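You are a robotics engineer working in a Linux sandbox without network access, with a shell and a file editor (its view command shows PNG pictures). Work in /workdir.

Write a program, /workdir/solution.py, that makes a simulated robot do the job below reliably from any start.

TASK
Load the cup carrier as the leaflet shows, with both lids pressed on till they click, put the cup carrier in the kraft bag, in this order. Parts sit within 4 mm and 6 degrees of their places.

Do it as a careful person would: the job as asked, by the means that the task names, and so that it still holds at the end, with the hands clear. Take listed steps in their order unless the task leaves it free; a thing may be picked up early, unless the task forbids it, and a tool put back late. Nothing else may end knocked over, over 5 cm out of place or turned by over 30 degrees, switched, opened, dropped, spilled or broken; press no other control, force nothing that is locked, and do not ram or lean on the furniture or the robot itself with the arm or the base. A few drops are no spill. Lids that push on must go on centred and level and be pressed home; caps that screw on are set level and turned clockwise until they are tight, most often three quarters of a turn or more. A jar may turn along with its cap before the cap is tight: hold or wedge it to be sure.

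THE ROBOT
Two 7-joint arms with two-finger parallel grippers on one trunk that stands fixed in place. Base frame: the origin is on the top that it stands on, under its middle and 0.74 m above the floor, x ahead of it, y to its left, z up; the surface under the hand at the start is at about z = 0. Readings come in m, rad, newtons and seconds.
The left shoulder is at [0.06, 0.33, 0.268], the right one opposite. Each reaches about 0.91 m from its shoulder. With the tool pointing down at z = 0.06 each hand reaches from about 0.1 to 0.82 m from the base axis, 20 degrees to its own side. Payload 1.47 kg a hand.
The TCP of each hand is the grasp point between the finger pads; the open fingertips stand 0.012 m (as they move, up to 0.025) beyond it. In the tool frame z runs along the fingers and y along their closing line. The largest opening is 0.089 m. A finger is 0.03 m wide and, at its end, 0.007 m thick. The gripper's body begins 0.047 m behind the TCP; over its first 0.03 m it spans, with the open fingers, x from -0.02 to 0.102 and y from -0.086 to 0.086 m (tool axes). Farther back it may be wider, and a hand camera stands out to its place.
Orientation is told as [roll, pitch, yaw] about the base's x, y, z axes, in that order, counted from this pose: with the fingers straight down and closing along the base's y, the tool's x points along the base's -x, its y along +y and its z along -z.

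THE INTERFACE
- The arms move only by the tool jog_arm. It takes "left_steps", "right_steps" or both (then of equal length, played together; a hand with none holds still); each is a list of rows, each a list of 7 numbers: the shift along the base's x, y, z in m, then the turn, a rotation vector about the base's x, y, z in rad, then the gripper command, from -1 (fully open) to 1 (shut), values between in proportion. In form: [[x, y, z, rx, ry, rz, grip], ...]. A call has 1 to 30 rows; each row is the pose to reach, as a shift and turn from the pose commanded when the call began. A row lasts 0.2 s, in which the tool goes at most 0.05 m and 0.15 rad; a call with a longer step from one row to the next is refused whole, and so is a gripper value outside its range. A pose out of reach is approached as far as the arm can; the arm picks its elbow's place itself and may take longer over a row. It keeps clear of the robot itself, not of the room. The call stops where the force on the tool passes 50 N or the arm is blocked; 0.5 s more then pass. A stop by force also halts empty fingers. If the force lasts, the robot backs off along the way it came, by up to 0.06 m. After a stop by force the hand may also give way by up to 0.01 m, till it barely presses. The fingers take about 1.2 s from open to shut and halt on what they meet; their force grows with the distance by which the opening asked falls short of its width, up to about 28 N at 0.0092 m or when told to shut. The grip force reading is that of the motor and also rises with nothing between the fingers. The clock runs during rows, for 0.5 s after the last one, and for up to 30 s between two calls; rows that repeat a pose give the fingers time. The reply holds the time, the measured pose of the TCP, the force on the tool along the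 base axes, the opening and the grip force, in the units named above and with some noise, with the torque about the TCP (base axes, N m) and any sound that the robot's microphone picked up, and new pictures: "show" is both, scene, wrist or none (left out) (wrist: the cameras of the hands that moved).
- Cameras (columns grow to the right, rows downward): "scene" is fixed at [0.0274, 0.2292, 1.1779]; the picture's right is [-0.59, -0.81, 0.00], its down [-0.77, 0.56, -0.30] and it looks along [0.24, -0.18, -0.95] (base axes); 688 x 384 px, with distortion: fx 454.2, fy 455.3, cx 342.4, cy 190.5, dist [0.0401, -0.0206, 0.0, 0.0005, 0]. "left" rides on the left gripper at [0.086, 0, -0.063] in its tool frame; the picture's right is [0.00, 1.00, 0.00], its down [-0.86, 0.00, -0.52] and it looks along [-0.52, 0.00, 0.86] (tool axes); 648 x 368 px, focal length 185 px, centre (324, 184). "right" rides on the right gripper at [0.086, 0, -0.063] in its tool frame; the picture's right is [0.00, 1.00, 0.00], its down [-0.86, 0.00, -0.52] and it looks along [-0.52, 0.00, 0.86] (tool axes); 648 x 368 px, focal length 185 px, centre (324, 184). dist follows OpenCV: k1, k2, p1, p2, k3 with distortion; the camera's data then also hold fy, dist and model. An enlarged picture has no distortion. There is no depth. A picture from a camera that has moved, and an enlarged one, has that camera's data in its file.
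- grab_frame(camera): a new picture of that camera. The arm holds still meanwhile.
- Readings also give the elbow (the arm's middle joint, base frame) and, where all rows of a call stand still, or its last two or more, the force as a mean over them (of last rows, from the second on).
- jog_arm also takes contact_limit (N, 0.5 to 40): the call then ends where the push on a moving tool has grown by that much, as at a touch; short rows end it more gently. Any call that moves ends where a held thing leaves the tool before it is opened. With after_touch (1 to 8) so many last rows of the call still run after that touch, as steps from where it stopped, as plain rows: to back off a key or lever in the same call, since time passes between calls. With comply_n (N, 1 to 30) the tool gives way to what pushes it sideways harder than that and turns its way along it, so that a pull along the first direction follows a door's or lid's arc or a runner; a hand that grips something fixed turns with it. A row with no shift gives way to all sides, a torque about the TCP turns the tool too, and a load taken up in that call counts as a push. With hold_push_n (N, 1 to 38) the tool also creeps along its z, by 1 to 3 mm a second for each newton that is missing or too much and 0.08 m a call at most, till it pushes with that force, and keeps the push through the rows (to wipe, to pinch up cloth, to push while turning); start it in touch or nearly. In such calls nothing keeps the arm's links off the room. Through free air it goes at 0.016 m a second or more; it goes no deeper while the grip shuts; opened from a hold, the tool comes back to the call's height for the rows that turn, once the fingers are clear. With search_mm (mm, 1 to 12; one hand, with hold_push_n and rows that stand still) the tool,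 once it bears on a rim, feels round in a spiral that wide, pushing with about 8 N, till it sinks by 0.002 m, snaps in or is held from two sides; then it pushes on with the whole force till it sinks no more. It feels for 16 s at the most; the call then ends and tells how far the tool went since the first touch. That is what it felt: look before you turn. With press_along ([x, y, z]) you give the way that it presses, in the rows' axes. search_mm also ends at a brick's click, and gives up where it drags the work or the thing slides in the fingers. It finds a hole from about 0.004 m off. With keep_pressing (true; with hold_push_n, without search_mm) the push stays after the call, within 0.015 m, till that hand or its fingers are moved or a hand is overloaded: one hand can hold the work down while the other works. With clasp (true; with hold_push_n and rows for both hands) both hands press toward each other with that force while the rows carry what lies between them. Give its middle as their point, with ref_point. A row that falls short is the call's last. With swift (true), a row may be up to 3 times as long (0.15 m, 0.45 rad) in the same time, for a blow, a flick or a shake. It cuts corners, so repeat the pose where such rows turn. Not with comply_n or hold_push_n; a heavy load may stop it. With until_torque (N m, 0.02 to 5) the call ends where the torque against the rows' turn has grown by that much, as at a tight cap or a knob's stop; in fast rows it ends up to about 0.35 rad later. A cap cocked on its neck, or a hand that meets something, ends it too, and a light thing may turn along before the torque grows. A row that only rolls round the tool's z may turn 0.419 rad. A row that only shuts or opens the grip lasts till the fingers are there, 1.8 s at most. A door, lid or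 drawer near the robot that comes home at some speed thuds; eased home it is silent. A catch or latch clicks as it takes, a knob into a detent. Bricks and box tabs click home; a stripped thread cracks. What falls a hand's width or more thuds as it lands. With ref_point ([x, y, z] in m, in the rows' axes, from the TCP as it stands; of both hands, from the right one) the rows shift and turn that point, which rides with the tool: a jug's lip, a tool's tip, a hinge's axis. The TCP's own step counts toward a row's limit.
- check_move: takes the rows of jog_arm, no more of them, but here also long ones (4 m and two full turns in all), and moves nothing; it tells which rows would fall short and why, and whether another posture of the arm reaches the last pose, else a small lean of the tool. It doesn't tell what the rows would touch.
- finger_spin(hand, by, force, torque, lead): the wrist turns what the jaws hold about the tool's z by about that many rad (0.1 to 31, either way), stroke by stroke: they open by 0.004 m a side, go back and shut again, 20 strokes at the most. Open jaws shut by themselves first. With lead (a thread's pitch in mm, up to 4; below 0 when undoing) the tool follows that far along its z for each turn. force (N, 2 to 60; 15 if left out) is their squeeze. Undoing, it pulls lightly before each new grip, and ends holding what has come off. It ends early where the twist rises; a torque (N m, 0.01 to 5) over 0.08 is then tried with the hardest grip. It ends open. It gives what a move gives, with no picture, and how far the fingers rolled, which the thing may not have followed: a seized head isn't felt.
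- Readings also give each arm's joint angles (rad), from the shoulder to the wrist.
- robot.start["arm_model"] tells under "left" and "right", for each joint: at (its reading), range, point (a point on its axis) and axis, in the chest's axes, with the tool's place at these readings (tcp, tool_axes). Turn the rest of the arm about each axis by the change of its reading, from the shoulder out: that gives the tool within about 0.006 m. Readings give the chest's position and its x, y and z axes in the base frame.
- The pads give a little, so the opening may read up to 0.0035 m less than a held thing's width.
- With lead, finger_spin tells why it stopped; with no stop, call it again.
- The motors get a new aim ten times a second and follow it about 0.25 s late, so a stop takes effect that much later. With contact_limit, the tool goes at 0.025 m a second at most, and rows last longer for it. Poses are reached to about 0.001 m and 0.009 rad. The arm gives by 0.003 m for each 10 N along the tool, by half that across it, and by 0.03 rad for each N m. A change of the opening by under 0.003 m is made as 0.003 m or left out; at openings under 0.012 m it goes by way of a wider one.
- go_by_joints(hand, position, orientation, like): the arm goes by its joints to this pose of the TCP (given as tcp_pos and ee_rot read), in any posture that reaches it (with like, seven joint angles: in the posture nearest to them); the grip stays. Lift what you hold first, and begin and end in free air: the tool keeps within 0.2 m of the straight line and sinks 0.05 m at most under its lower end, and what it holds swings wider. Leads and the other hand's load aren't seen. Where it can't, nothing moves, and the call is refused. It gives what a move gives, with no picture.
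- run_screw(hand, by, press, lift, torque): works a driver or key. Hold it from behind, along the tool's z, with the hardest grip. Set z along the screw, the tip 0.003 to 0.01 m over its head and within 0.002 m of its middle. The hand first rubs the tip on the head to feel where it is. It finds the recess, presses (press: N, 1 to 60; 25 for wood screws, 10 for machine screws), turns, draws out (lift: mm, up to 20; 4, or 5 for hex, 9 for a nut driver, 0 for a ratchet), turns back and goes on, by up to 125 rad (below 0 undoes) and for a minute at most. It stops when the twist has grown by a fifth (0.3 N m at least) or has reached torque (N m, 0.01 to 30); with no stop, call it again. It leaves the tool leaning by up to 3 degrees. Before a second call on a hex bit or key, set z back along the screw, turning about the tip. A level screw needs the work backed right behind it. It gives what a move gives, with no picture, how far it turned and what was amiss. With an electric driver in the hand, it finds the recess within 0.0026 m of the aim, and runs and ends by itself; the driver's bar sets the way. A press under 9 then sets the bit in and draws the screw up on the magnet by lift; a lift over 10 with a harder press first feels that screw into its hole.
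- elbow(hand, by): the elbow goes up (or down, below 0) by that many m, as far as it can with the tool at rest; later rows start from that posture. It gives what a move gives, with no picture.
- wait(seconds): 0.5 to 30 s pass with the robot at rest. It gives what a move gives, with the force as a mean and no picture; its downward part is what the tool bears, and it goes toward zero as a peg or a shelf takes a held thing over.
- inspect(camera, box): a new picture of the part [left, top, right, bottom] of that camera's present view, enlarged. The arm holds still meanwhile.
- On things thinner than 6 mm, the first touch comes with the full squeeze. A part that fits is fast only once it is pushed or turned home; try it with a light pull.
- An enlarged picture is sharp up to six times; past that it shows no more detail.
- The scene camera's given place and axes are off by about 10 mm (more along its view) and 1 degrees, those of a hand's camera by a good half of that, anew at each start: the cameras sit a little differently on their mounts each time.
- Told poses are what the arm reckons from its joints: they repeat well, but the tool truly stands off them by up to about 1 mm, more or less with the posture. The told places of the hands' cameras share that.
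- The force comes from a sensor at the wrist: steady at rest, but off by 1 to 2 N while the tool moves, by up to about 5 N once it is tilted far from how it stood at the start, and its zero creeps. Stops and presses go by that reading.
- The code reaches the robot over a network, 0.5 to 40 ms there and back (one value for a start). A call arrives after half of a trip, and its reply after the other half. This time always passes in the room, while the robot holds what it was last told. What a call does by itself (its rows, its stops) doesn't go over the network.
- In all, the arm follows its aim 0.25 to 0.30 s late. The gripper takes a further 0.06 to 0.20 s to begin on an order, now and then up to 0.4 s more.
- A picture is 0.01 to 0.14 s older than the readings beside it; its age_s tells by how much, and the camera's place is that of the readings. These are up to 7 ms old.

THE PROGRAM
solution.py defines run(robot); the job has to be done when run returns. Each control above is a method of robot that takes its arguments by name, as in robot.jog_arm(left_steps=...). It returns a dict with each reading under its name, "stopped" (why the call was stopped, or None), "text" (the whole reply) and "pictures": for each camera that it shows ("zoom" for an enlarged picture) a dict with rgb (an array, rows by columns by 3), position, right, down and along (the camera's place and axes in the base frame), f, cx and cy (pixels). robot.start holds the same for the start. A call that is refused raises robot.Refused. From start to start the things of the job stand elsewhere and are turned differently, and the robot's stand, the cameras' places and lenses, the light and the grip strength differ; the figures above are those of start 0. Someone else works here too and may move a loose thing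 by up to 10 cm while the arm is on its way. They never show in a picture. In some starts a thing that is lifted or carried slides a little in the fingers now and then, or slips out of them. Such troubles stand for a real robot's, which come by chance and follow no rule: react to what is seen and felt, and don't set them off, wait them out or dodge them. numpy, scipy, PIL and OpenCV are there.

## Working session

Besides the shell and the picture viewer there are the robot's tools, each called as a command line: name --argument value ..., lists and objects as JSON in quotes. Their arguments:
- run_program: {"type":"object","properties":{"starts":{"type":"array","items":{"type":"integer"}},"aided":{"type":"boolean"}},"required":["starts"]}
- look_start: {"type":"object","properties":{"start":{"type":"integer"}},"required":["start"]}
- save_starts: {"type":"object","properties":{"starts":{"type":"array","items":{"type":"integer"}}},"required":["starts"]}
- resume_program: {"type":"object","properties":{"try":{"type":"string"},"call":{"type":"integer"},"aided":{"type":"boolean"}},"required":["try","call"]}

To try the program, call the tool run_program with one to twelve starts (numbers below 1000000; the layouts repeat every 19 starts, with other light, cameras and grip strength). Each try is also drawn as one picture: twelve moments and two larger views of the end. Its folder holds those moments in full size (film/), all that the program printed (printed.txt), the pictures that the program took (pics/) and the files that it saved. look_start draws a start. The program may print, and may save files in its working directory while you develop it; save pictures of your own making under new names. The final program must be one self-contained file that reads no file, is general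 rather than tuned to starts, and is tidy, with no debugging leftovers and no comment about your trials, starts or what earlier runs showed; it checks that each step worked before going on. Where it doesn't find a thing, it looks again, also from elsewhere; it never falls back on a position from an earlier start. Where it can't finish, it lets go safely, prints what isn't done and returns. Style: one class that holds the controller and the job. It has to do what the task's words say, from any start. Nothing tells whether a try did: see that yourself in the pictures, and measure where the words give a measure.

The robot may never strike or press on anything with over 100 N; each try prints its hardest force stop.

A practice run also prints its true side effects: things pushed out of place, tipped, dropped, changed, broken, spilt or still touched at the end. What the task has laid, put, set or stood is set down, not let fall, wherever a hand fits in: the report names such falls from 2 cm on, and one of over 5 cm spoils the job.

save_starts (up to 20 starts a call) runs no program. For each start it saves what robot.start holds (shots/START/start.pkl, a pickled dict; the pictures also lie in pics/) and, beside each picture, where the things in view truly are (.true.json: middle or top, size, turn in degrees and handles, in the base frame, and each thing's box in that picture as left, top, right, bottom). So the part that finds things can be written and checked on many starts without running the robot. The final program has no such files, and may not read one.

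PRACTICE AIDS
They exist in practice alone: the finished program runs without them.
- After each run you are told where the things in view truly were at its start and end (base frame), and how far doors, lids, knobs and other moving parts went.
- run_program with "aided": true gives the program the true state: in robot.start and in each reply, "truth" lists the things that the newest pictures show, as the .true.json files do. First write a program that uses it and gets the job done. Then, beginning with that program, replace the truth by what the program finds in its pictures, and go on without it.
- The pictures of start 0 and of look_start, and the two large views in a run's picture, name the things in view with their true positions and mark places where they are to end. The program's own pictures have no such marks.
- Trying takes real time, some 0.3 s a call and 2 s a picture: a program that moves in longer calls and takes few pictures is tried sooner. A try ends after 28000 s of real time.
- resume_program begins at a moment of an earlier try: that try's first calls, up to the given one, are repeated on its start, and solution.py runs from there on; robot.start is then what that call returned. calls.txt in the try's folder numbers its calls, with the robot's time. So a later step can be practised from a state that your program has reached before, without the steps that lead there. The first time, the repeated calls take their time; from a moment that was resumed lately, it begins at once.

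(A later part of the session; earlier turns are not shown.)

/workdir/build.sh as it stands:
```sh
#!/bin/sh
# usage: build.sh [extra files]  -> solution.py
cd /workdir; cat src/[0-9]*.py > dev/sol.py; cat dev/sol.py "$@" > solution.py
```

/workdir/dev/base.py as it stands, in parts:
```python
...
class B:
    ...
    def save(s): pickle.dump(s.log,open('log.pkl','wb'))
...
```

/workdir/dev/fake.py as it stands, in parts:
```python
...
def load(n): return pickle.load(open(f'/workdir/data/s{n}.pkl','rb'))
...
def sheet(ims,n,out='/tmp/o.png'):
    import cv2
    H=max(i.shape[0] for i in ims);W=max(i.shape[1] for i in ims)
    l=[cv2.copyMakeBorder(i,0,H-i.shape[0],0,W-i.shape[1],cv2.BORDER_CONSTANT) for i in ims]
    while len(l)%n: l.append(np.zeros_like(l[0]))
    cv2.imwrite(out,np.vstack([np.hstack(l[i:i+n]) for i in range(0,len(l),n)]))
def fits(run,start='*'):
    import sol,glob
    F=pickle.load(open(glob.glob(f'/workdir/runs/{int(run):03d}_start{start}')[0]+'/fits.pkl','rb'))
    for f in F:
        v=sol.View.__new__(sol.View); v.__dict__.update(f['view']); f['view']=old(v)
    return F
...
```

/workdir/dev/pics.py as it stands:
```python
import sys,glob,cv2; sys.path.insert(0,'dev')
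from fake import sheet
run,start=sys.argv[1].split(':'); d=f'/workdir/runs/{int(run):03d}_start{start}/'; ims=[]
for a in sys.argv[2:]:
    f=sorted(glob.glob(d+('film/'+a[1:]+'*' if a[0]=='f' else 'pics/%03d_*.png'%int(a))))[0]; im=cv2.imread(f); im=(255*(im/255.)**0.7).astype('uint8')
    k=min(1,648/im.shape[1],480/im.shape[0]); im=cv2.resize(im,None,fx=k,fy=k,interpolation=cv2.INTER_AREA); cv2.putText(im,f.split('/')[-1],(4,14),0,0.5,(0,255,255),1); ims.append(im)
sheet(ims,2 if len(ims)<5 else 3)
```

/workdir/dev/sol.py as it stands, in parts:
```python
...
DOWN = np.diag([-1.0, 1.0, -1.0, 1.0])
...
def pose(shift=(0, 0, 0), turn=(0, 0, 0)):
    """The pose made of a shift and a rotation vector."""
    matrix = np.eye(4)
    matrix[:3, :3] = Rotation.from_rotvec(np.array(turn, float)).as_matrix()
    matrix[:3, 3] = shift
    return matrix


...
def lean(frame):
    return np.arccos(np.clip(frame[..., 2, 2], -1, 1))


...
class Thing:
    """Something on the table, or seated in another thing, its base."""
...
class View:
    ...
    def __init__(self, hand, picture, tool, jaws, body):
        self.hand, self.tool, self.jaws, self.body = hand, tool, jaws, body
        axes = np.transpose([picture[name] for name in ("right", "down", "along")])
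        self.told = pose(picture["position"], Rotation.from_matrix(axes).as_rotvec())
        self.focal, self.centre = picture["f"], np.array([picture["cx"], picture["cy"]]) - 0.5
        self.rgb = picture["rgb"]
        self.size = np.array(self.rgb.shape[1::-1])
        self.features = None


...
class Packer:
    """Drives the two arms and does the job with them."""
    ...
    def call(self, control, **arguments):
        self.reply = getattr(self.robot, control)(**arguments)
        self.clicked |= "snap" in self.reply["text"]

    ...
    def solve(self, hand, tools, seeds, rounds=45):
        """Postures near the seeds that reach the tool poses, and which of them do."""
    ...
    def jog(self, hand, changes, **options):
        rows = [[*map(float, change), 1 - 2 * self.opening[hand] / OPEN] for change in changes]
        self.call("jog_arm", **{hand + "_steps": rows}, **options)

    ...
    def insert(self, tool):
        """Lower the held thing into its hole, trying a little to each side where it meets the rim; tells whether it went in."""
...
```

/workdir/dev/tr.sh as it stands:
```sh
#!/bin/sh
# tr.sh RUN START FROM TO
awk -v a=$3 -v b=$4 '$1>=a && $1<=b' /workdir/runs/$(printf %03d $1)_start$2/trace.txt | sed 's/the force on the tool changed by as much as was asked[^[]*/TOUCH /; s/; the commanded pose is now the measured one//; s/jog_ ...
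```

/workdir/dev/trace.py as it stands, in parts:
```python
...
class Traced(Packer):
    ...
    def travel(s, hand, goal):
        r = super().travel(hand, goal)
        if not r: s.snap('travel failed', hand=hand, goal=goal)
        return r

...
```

View /tmp/o.png

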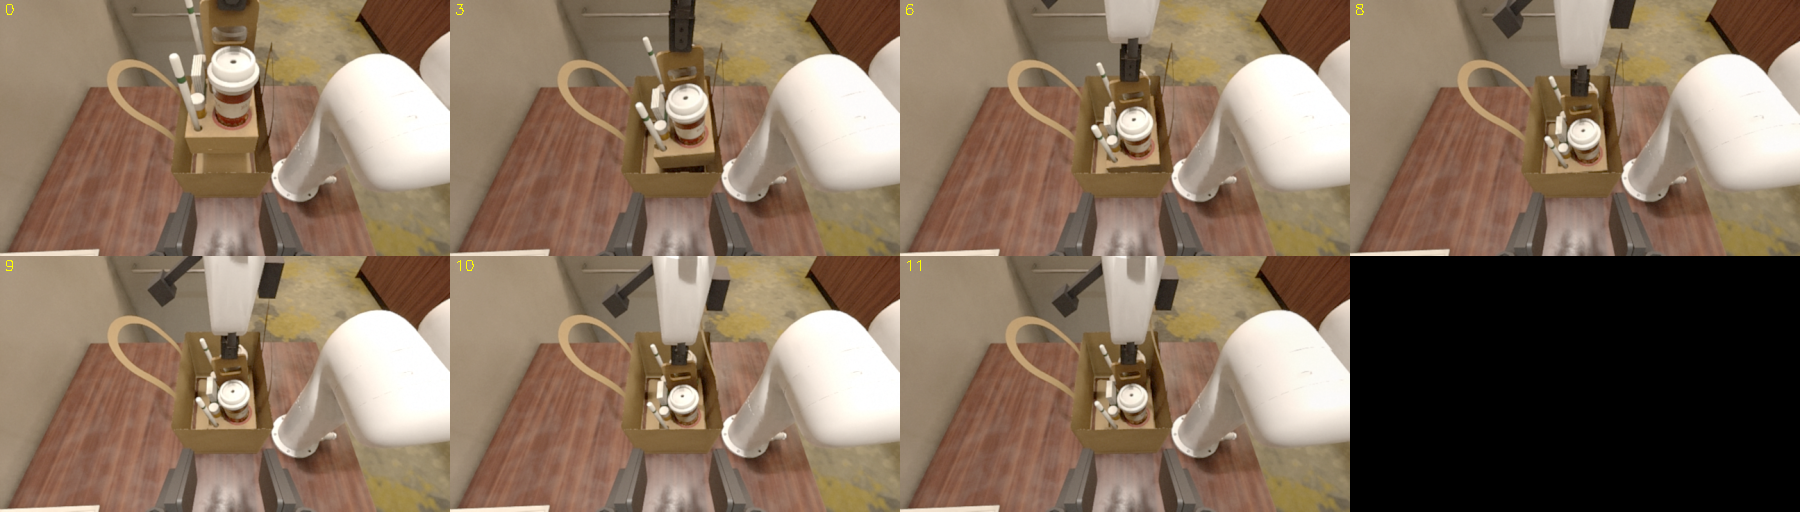

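View /workdir/runs/052_start114/film.png

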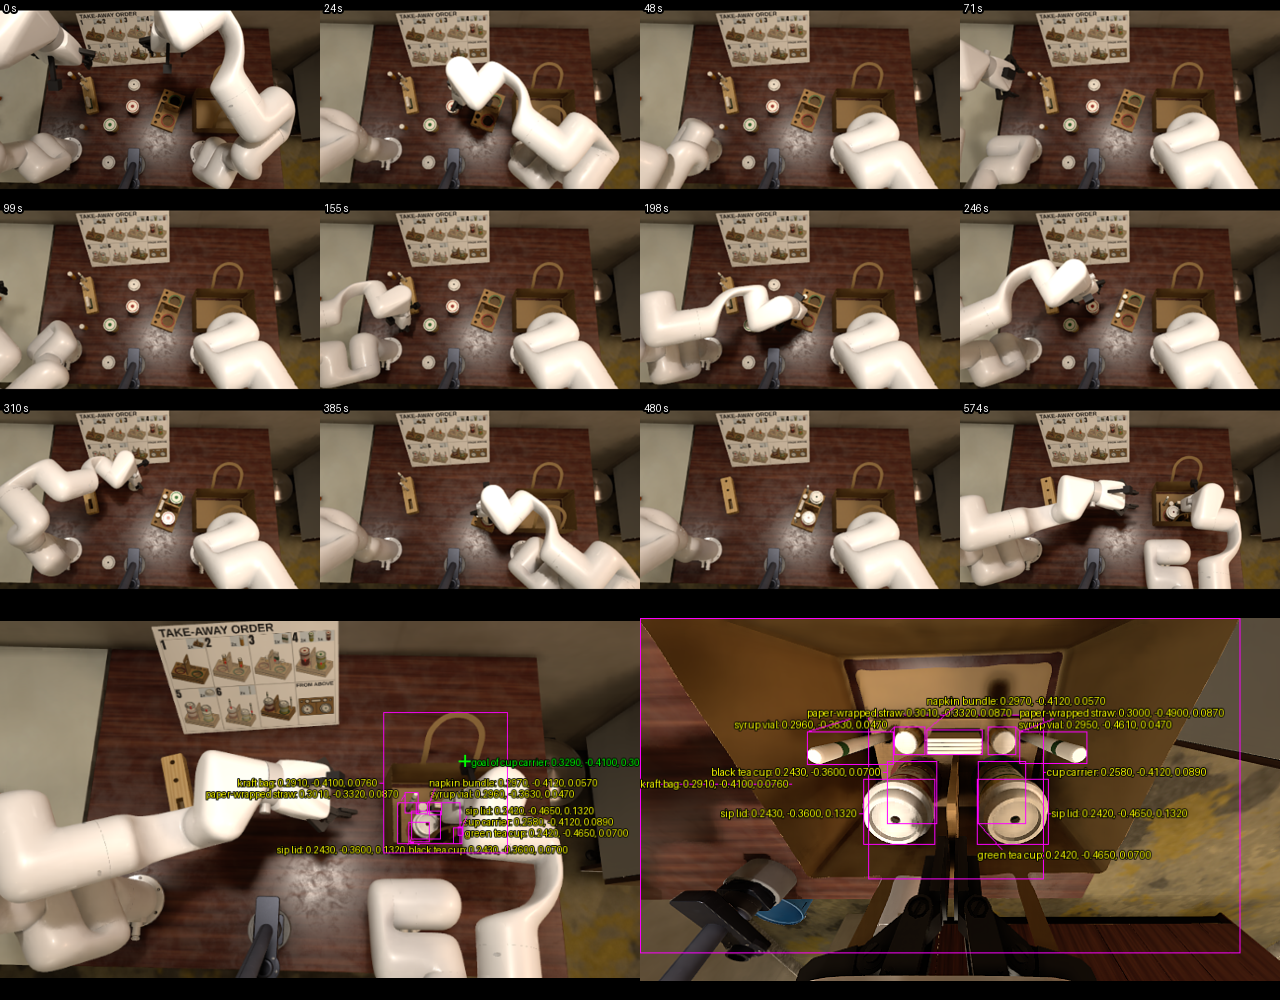

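```bash
cd /workdir; cat > /tmp/t22.py <<'E'
import sys,json,cv2,glob; sys.path.insert(0,'dev')
from fake import *
d='runs/051_start114/pics/'; ims=[]
for n in sys.argv[1:]:
    f=glob.glob(d+n+'_*.png')[0]; J=json.load(open(f[:-3]+'json')); im=cv2.imread(f); im=(255*(im/255.)**0.6).astype('uint8')
    R=np.array([J['right'],J['down'],J['along']])
    for (a,b,z) in ((0.079,0.118,0),(0.0905,0.132,0.16)):
        C=np.array([(a,b,z),(-a,b,z),(-a,-b,z),(a,-b,z),(a,b,z)])+(0.259,-0.41,0)
        P=np.vstack([np.linspace(p,q,20) for p,q in zip(C,C[1:])]); L=(P-J['position'])@R.T
        for p in L[L[:,2]>0.02]: cv2.circle(im,tuple((J['f']*p[:2]/p[2]+(J['cx'],J['cy'])).astype(int)),1,(0,255,0),-1)
    cv2.putText(im,n,(4,14),0,0.5,(0,255,255),1); ims.append(im)
sheet(ims,2)
E
python3 /tmp/t22.py 385 390 400 416
```

```text
(no output)
```

View /tmp/o.png

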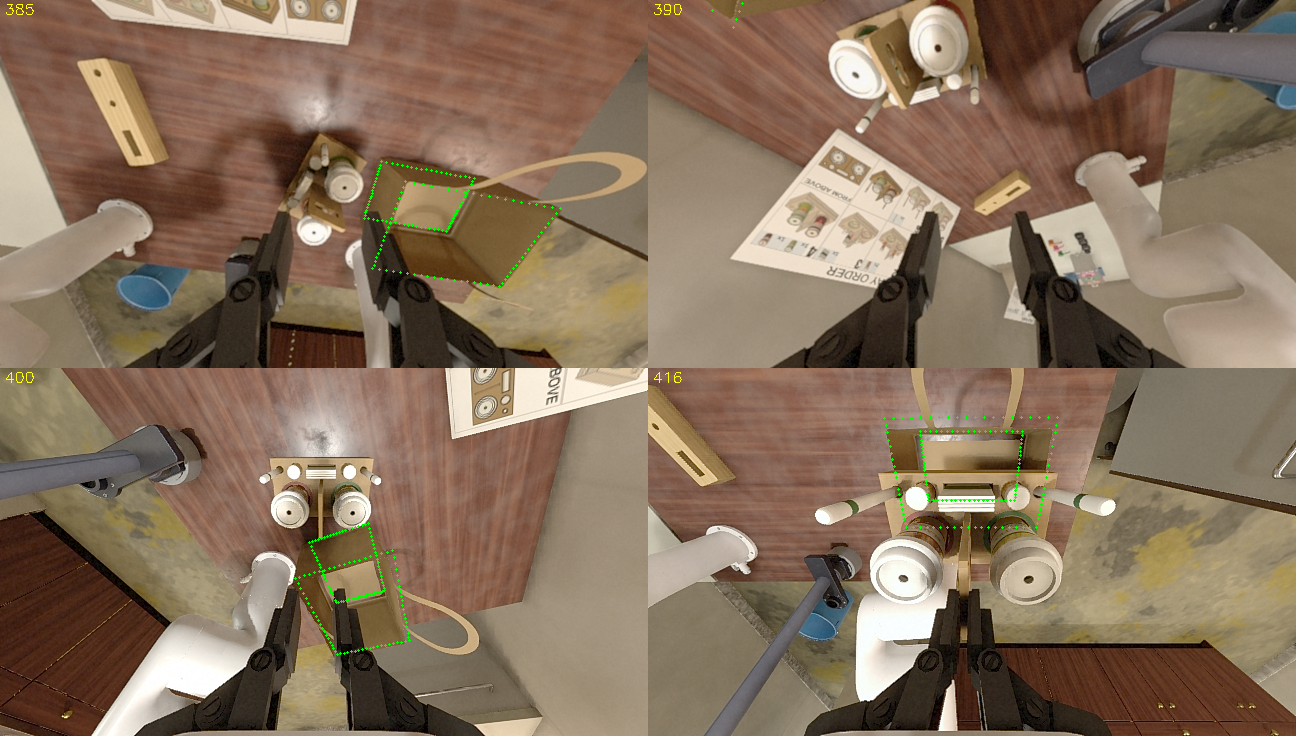

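```bash
cd /workdir; cat > /tmp/x7.py <<'E'


def run(robot):
    S = pickle.load(open('/workdir/shots/0/start.pkl', 'rb'))
    class R:
        start, Refused = dict(S, **{k: v for k, v in robot.start.items()}), robot.Refused
        def __getattr__(s, n): return getattr(robot, n)
    c = Packer(R()); c.working = 'left'; c.opening['right'] = 0
    c.things = [Thing('bag', pose((0.259, -0.41, 0)))]
    def tell(tag):
        T = robot.grab_frame(camera='scene')['truth'] + robot.grab_frame(camera='right')['truth']
        B = [t for t in T if t['name'] == 'kraft bag'][0]; C = [t for t in T if t['name'] == 'cup carrier'][0]
        print(tag, np.array(c.reply['right_tcp_pos']) * 1e3, c.reply['right_contact_force'], 'bag', B['centre'], 'car', C['centre'], C.get('tilt'), [t.get('tilt') for t in T if 'paper' in t['name']][:2])
    c.call('wait', seconds=0.5); tell('start')
    tool = pose((0.25, -0.16, 0.36), X * -1.1) @ pose(turn=Z * np.pi / 2) @ DOWN
    P, good = c.solve('left', tool, [[0.9, 0, 0, 1.6, 0, 1.6, r] for r in (-2, 0, 2)])
    print(good, c.travel('left', P[good][0]))
    def snap(tag):
        from PIL import Image
        Image.fromarray(robot.inspect(camera='left', box=[174, 0, 474, 280])['pictures']['zoom']['rgb']).save(tag + '.png')
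    k = 0
    for goal, n in (((0.2416 - 0.01, -0.41, 0.18 + 0.265), 4), ((0.2416, -0.41, 0.35), 6)):
        step = (np.array(goal) - c.tool('right')[:3, 3]) / n
        for _ in range(n):
            snap('s%02d' % k); k += 1
            c.jog('right', np.outer(np.arange(1, 5) / 4, [*step, 0, 0, 0])); tell(k)
    snap('s%02d' % k)
E
./build.sh dev/trace.py /tmp/x7.py
```

```text
(no output)
```

resume_program --try "051_start114" --call 372 --aided true

```text
start 114: the program ran to its end; ended at 551 s after 47 calls; force stops 0; side effects: carrier is still touched; picture: runs/053_start114/film.png
truly, at the start (base frame, m): cup carrier middle [0.266, -0.155, 0.089], turned -20.0 degrees; black tea cup middle [0.265, 0.016, 0.058], turned -67.0 degrees; syrup vial middle [0.437, 0.349, 0.035], turned 159.0 degrees; green tea cup middle [0.176, 0.115, 0.058], turned 2.0 degrees; syrup vial middle [0.171, 0.26, 0.035], turned -115.0 degrees; paper-wrapped straw middle [0.409, 0.272, 0.08], turned -74.0 degrees; paper-wrapped straw middle [0.361, 0.258, 0.08], turned -74.0 degrees; napkin bundle middle [0.289, 0.238, 0.05], turned -164.0 degrees; sip lid middle [0.406, 0.027, 0.01], turned -129.0 degrees; sip lid middle [0.007, 0.131, 0.01], turned -161.0 degrees; kraft bag middle [0.259, -0.41, 0.075]
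truly, at the end (base frame, m): cup carrier middle [0.253, -0.41, 0.243], turned -90.0 degrees; black tea cup middle [0.235, -0.357, 0.225], turned -6.0 degrees; syrup vial middle [0.288, -0.361, 0.2], turned -126.0 degrees; green tea cup middle [0.235, -0.463, 0.225], turned 3.0 degrees; syrup vial middle [0.289, -0.46, 0.2], turned -174.0 degrees; paper-wrapped straw middle [0.293, -0.329, 0.24], turned 79.0 degrees; paper-wrapped straw middle [0.296, -0.49, 0.24], turned 46.0 degrees; napkin bundle middle [0.289, -0.41, 0.21], turned -89.0 degrees; sip lid middle [0.238, -0.463, 0.288], turned 157.0 degrees; sip lid middle [0.238, -0.357, 0.288], turned 93.0 degrees; kraft bag middle [0.257, -0.41, 0.076]
start [ 316.7 -411.   414.3] [0.2, 0.5, -6.4] bag [0.259, -0.41, 0.075] car [0.329, -0.411, 0.308] 2 [5, 8]
[ True  True  True] True
1 [ 295.6 -410.6  422.1] [0.5, 0.5, -6.7] bag [0.258, -0.41, 0.075] car [0.307, -0.411, 0.316] 2 [5, 8]
2 [ 274.1 -410.3  429.6] [0.3, 0.7, -6.7] bag [0.258, -0.41, 0.075] car [0.286, -0.41, 0.323] 2 [5, 8]
3 [ 253.2 -409.7  436.9] [0.6, 0.4, -6.4] bag [0.258, -0.41, 0.075] car [0.265, -0.41, 0.331] 3 [5, 8]
4 [ 232.1 -409.4  445. ] [0.4, 0.6, -6.3] bag [0.257, -0.41, 0.076] car [0.244, -0.409, 0.339] 2 [5, 8]
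5 [ 233.9 -409.7  428.7] [0.4, 0.4, -6.3] bag [0.257, -0.41, 0.076] car [0.246, -0.41, 0.322] 3 [5, 8]
6 [ 235.1 -409.9  412.8] [0.4, 0.5, -6.3] bag [0.257, -0.41, 0.076] car [0.247, -0.41, 0.306] 2 [5, 8]
7 [ 236.6 -409.6  397.6] [0.4, 0.5, -6.4] bag [0.257, -0.41, 0.076] car [0.248, -0.409, 0.291] 2 [5, 8]
8 [ 238.  -410.2  381.3] [0.2, 0.4, -6.6] bag [0.257, -0.41, 0.076] car [0.25, -0.41, 0.275] 3 [5, 8]
9 [ 239.1 -410.4  365.7] [0.5, 0.2, -6.4] bag [0.257, -0.41, 0.076] car [0.251, -0.41, 0.259] 3 [5, 8]
10 [ 241.8 -410.   350.2] [0.7, 0.5, -6.4] bag [0.257, -0.41, 0.076] car [0.253, -0.41, 0.244] 2 [5, 8]
```

```bash
cd /workdir; cat > /tmp/x7.py <<'E'


def run(robot):
    def tell(tag):
        r = robot.wait(seconds=0.5)
        T = robot.grab_frame(camera='scene')['truth'] + robot.grab_frame(camera='right')['truth']
        B = [t for t in T if t['name'] == 'kraft bag'][0]; C = [t for t in T if t['name'] == 'cup carrier'][0]
        print(tag, np.array(r['right_tcp_pos']) * 1e3, r['right_ee_rot'], r['right_contact_force'], 'bag', B['centre'], B.get('corners'), 'car', C['centre'], C.get('tilt'), [t.get('tilt') for t in T if 'paper' in t['name']][:2])
    tell(0); tell(1)
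E
./build.sh dev/trace.py /tmp/x7.py; python3 dev/pics.py 51:114 404 405 416 417
```

```text
(no output)
```

resume_program --try "051_start114" --call 376 --aided true

```text
start 114: the program ran to its end; ended at 534 s after 6 calls; force stops 0; side effects: carrier is still touched; picture: runs/054_start114/film.png
truly, at the start (base frame, m): cup carrier middle [0.266, -0.155, 0.089], turned -20.0 degrees; black tea cup middle [0.265, 0.016, 0.058], turned -67.0 degrees; syrup vial middle [0.437, 0.349, 0.035], turned 159.0 degrees; green tea cup middle [0.176, 0.115, 0.058], turned 2.0 degrees; syrup vial middle [0.171, 0.26, 0.035], turned -115.0 degrees; paper-wrapped straw middle [0.409, 0.272, 0.08], turned -74.0 degrees; paper-wrapped straw middle [0.361, 0.258, 0.08], turned -74.0 degrees; napkin bundle middle [0.289, 0.238, 0.05], turned -164.0 degrees; sip lid middle [0.406, 0.027, 0.01], turned -129.0 degrees; sip lid middle [0.007, 0.131, 0.01], turned -161.0 degrees; kraft bag middle [0.259, -0.41, 0.075]
truly, at the end (base frame, m): cup carrier middle [0.245, -0.41, 0.337], turned -90.0 degrees; black tea cup middle [0.227, -0.357, 0.319], turned -6.0 degrees; syrup vial middle [0.28, -0.362, 0.294], turned -127.0 degrees; green tea cup middle [0.226, -0.463, 0.319], turned 3.0 degrees; syrup vial middle [0.28, -0.46, 0.294], turned -175.0 degrees; paper-wrapped straw middle [0.285, -0.33, 0.334], turned 79.0 degrees; paper-wrapped straw middle [0.287, -0.491, 0.334], turned 45.0 degrees; napkin bundle middle [0.28, -0.41, 0.304], turned -90.0 degrees; sip lid middle [0.228, -0.463, 0.382], turned 157.0 degrees; sip lid middle [0.229, -0.357, 0.381], turned 93.0 degrees; kraft bag middle [0.257, -0.41, 0.076]
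0 [ 233.1 -410.6  443.9] [0.0, 0.004, 3.14] [0.7, 0.5, -6.3] bag [0.257, -0.41, 0.076] [[0.165, -0.28, 0.027], [0.165, -0.54, 0.0], [0.345, -0.54, 0.0], [0.345, -0.28, 0.0]] car [0.245, -0.411, 0.337] 2 [5, 8]
1 [ 233.1 -410.6  443.9] [0.0, 0.004, 3.14] [0.6, 0.5, -6.6] bag [0.257, -0.41, 0.076] [[0.165, -0.28, 0.027], [0.165, -0.54, 0.0], [0.345, -0.54, 0.0], [0.345, -0.28, 0.0]] car [0.245, -0.41, 0.337] 2 [5, 8]
```

resume_program --try "051_start114" --call 377 --aided true

```text
start 114: the program ran to its end; ended at 537 s after 6 calls; force stops 0; side effects: carrier is still touched; picture: runs/055_start114/film.png
truly, at the start (base frame, m): cup carrier middle [0.266, -0.155, 0.089], turned -20.0 degrees; black tea cup middle [0.265, 0.016, 0.058], turned -67.0 degrees; syrup vial middle [0.437, 0.349, 0.035], turned 159.0 degrees; green tea cup middle [0.176, 0.115, 0.058], turned 2.0 degrees; syrup vial middle [0.171, 0.26, 0.035], turned -115.0 degrees; paper-wrapped straw middle [0.409, 0.272, 0.08], turned -74.0 degrees; paper-wrapped straw middle [0.361, 0.258, 0.08], turned -74.0 degrees; napkin bundle middle [0.289, 0.238, 0.05], turned -164.0 degrees; sip lid middle [0.406, 0.027, 0.01], turned -129.0 degrees; sip lid middle [0.007, 0.131, 0.01], turned -161.0 degrees; kraft bag middle [0.259, -0.41, 0.075]
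truly, at the end (base frame, m): cup carrier middle [0.256, -0.41, 0.258], turned -91.0 degrees; black tea cup middle [0.239, -0.357, 0.239], turned -7.0 degrees; syrup vial middle [0.292, -0.362, 0.216], turned -127.0 degrees; green tea cup middle [0.237, -0.463, 0.239], turned 2.0 degrees; syrup vial middle [0.291, -0.461, 0.216], turned -175.0 degrees; paper-wrapped straw middle [0.297, -0.33, 0.256], turned 79.0 degrees; paper-wrapped straw middle [0.297, -0.491, 0.256], turned 45.0 degrees; napkin bundle middle [0.292, -0.41, 0.226], turned -90.0 degrees; sip lid middle [0.238, -0.463, 0.302], turned 156.0 degrees; sip lid middle [0.24, -0.357, 0.302], turned 92.0 degrees; kraft bag middle [0.257, -0.41, 0.076]
0 [ 241.5 -410.2  364.3] [0.0, 0.026, 3.131] [0.4, 0.3, -6.4] bag [0.257, -0.41, 0.076] [[0.165, -0.28, 0.027], [0.165, -0.54, 0.0], [0.345, -0.54, 0.0], [0.345, -0.28, 0.0]] car [0.256, -0.41, 0.258] 1 [4, 6]
1 [ 241.5 -410.1  364.3] [-0.002, 0.026, 3.131] [0.4, 0.6, -6.3] bag [0.257, -0.41, 0.076] [[0.165, -0.28, 0.027], [0.165, -0.54, 0.0], [0.345, -0.54, 0.0], [0.345, -0.28, 0.0]] car [0.256, -0.41, 0.258] 1 [4, 6]
```

```bash
cd /workdir; python3 - <<'E'
import sys,cv2,glob; sys.path.insert(0,'dev')
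from fake import sheet
ims=[]
for k in (0,2,4,6,8,10):
    im=cv2.imread('runs/053_start114/s%02d.png'%k); im=(255*(im/255.)**0.6).astype('uint8'); im=cv2.resize(im,None,fx=520/im.shape[1],fy=520/im.shape[1],interpolation=cv2.INTER_AREA)[:400]; cv2.putText(im,str(k),(4,14),0,0.5,(0,255,255),1); ims.append(im)
sheet(ims,3)
E
grep -l "row 18.*246.1" runs/0[45]*/trace.txt; python3 - <<'E'
import json
for n in (0,4,1,7):
    T=json.load(open(f'/workdir/shots/{n}/pics/000_scene.true.json'))
    T=T if isinstance(T,list) else list(T.values())[0]
    print([t for t in T if 'bag' in t['name']])
E
```

```text
runs/050_start103/trace.txtTraceback (most recent call last):
  File "<stdin>", line 5, in <module>
TypeError: 'float' object is not iterable
```

View /tmp/o.png

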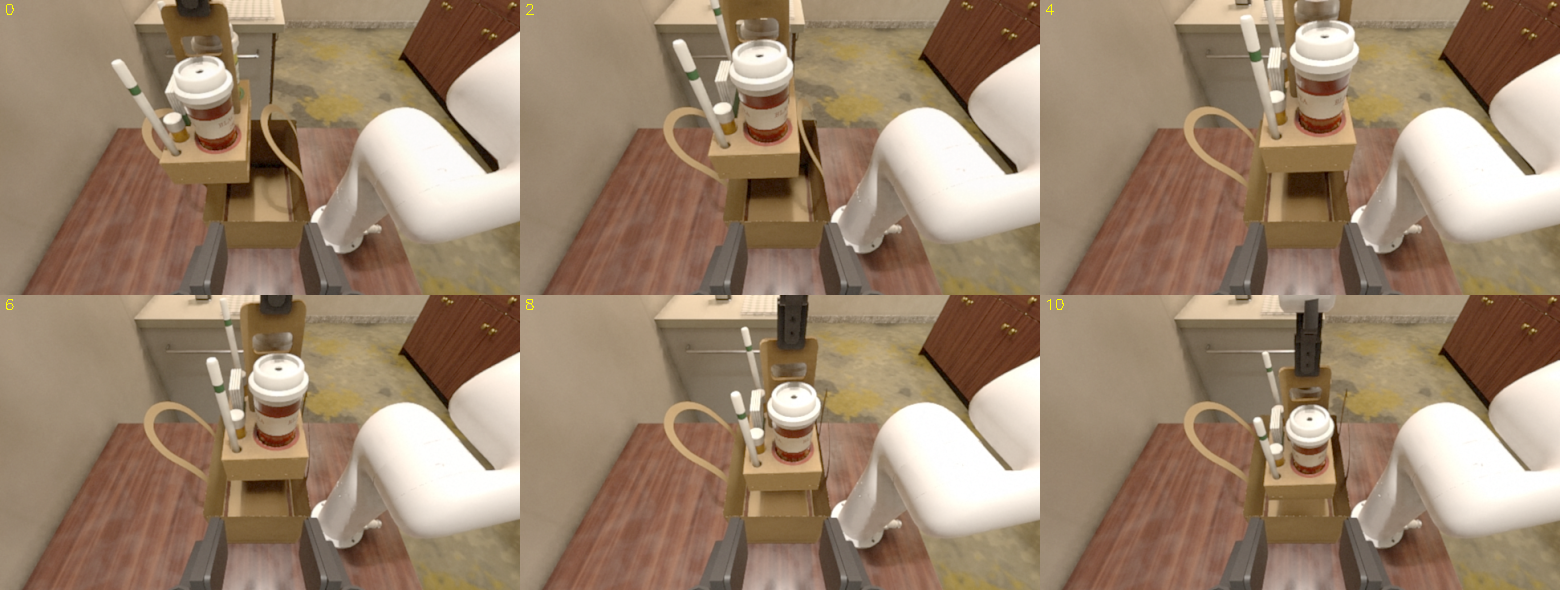

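```bash
cd /workdir; python3 - <<'E'
import json
for n in (0,4):
    T=json.load(open(f'/workdir/shots/{n}/pics/000_scene.true.json'))
    for k,v in T.items():
        if isinstance(v,list):
            print([t for t in v if isinstance(t,dict) and 'bag' in t['name']])
E
dev/tr.sh 50 103 490 590 | grep -v "fit#"; python3 - <<'E'
import sys,glob,pickle; sys.path.insert(0,'dev')
from fake import *; from sol import *
rows=[]
for d in sorted(glob.glob('runs/04[89]_*')+glob.glob('runs/050_*')):
    try: F=pickle.load(open(d+'/fits.pkl','rb'))
    except Exception: continue
    H=[f for f in F if f['kind']=='carrier' and 'gripped' in f and any(k=='bag' and np.linalg.norm(fr[:2,3]-f['after'][:2,3])<0.05 for k,fr,me in f['state'])]
    if not H: continue
    tr=open(d+'/trace.txt').read(); n=sum('STRAIGHTEN False 10' in l for l in tr[tr.rfind('PUT carrier bag'):].split('\n'))
    o=[]
    for f in H:
        bag=[fr for k,fr,me in f['state'] if k=='bag'][0]; tool=f['view']['tool']; B=np.linalg.inv(bag)
        g=np.linalg.inv(f['after'])@tool
        o.append('cam %s cups %s lean %.0f slide %.0f tilt %.0f'%('far' if (B@tool)[0,0]>0 else 'NEAR','far' if (B@f['after'])[0,1]<0 else 'near',np.degrees(np.arcsin(-(B@tool)[0,2])),1e3*(g[2,3]-0.1785),np.degrees(lean(f['after']))))
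    print(d[5:],'pinches',n,' | '.join(o))
E
```

```text
[{'name': 'kraft bag', 'centre': [0.259, -0.41, 0.075], 'corners': [[0.165, -0.28, 0.027], [0.165, -0.54, 0.0], [0.345, -0.54, 0.0], [0.345, -0.28, 0.0]], 'top_z': 0.265, 'box': [427, 21, 567, 178]}]
[{'name': 'kraft bag', 'centre': [0.473, -0.319, 0.075], 'corners': [[0.315, -0.293, 0.027], [0.498, -0.477, 0.0], [0.626, -0.35, 0.0], [0.442, -0.166, 0.0]], 'top_z': 0.265, 'box': [332, 226, 512, 387]}]
 493   700 STRAIGHTEN True 5 calls
 493   700   snap#23 straighten
 498   708 STRAIGHTEN True 5 calls
 498   708   snap#24 advance carrier
 498   708 TAKE carrier right lean 0 margins 1.00 1.00 [ 324.9 -205.9   -0. ] -> bag
 511   735 PUT carrier bag width 0.0060
 521   776    stop row 18 (right hand): TOUCH [] [ 265.4 -460.3  246.1] [-0.7, -0.5, -5.9] 0.006
 521   776   NOT IN [ 254.  -460.7   67.7] lean 0.1
 521   776   MISSING []
 522   783   snap#25 advance carrier
 522   783 PUT carrier bag width 0.0060
 531   819    stop row 30 (right hand): TOUCH [] [ 256.1 -459.7  184.9] [-0.8, 0.2, -4.5] 0.006
 536   824   done [14.2 -0.8  1. ] lean 0.0
 536   824   snap#26 straighten
 541   833 STRAIGHTEN True 5 calls
 541   833   snap#27 straighten
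 546   838 STRAIGHTEN False 5 calls
 546   838   snap#28 straighten
 556   853 STRAIGHTEN False 10 calls
 556   853   snap#29 straighten
 566   866 STRAIGHTEN False 10 calls
 566   866   snap#30 straighten
 571   870 STRAIGHTEN False 5 calls
 571   870   snap#31 straighten
 581   885 STRAIGHTEN False 10 calls
 581   885   snap#32 straighten
 586   888 STRAIGHTEN True 5 calls
048_start76 pinches 0 cam far cups near lean -0 slide -0 tilt 1 | cam far cups near lean -1 slide 0 tilt 0
048_start77 pinches 0 cam far cups far lean 0 slide -0 tilt 1 | cam far cups far lean -1 slide -1 tilt 0
048_start78 pinches 1 cam far cups far lean -0 slide 0 tilt 1 | cam far cups far lean -1 slide 0 tilt 0
048_start80 pinches 2 cam far cups near lean -0 slide -0 tilt 0 | cam far cups near lean -0 slide -0 tilt 0
048_start81 pinches 0 cam far cups near lean -0 slide -1 tilt 0 | cam far cups near lean -0 slide -1 tilt 0
048_start82 pinches 0 cam far cups near lean -0 slide -0 tilt 0 | cam far cups near lean -0 slide -0 tilt 0
048_start83 pinches 0 cam far cups far lean 0 slide -1 tilt 1 | cam far cups far lean -1 slide -1 tilt 0
048_start84 pinches 0 cam far cups far lean 0 slide 0 tilt 1 | cam far cups far lean -1 slide -0 tilt 0
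048_start85 pinches 0 cam far cups far lean 0 slide -0 tilt 2 | cam far cups far lean -1 slide -1 tilt 0
048_start86 pinches 0 cam far cups far lean 0 slide -1 tilt 1 | cam far cups far lean -1 slide -1 tilt 1 | cam NEAR cups near lean 1 slide 5 tilt 1 | cam NEAR cups near lean 1 slide 5 tilt 0
048_start87 pinches 0 cam far cups near lean 0 slide -1 tilt 0 | cam far cups near lean -0 slide -1 tilt 0
048_start90 pinches 0 cam far cups near lean -0 slide -0 tilt 1 | cam far cups near lean -0 slide -1 tilt 0
049_start101 pinches 0 cam far cups near lean -0 slide -0 tilt 0 | cam far cups near lean -0 slide 0 tilt 0
049_start102 pinches 0 cam far cups far lean 0 slide -1 tilt 2 | cam far cups far lean -1 slide -1 tilt 1
049_start91 pinches 0 cam far cups near lean -0 slide -1 tilt 0 | cam far cups near lean -0 slide -1 tilt 0
049_start92 pinches 0 cam far cups far lean 0 slide -1 tilt 1 | cam far cups far lean -1 slide -1 tilt 1
049_start93 pinches 0 cam far cups far lean 0 slide -1 tilt 1 | cam far cups far lean -1 slide -1 tilt 0
049_start94 pinches 0 cam far cups far lean -0 slide -0 tilt 1 | cam far cups far lean -1 slide -0 tilt 0
049_start95 pinches 1 cam far cups near lean -0 slide 6 tilt 0 | cam far cups near lean -0 slide 12 tilt 2 | cam far cups near lean -2 slide 12 tilt 0
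049_start96 pinches 1 cam far cups far lean -0 slide -2 tilt 1 | cam far cups far lean -1 slide -2 tilt 0 | cam far cups far lean -1 slide -2 tilt 0
049_start97 pinches 2 cam far cups far lean -0 slide -2 tilt 1 | cam far cups far lean -1 slide -2 tilt 1
049_start98 pinches 0 cam far cups far lean -0 slide -1 tilt 0 | cam far cups far lean -0 slide -1 tilt 0
049_start99 pinches 0 cam far cups far lean -0 slide -1 tilt 0 | cam far cups far lean -0 slide -1 tilt 0
050_start100 pinches 0 cam far cups near lean -0 slide -0 tilt 0
050_start103 pinches 3 cam far cups far lean -0 slide -0 tilt 2 | cam NEAR cups near lean 1 slide 4 tilt 0
050_start104 pinches 1 cam far cups far lean 0 slide 3 tilt 0 | cam NEAR cups near lean 0 slide 8 tilt 1
050_start105 pinches 0 cam far cups far lean 0 slide -0 tilt 2
050_start106 pinches 0 cam far cups near lean -0 slide -0 tilt 0
050_start107 pinches 0 cam far cups far lean 0 slide 3 tilt 1
050_start109 pinches 1 cam far cups near lean -0 slide -1 tilt 0
050_start110 pinches 0 cam far cups near lean 0 slide -0 tilt 1
050_start111 pinches 0 cam far cups far lean -0 slide -0 tilt 1
050_start113 pinches 0 cam far cups far lean 0 slide -1 tilt 2
```

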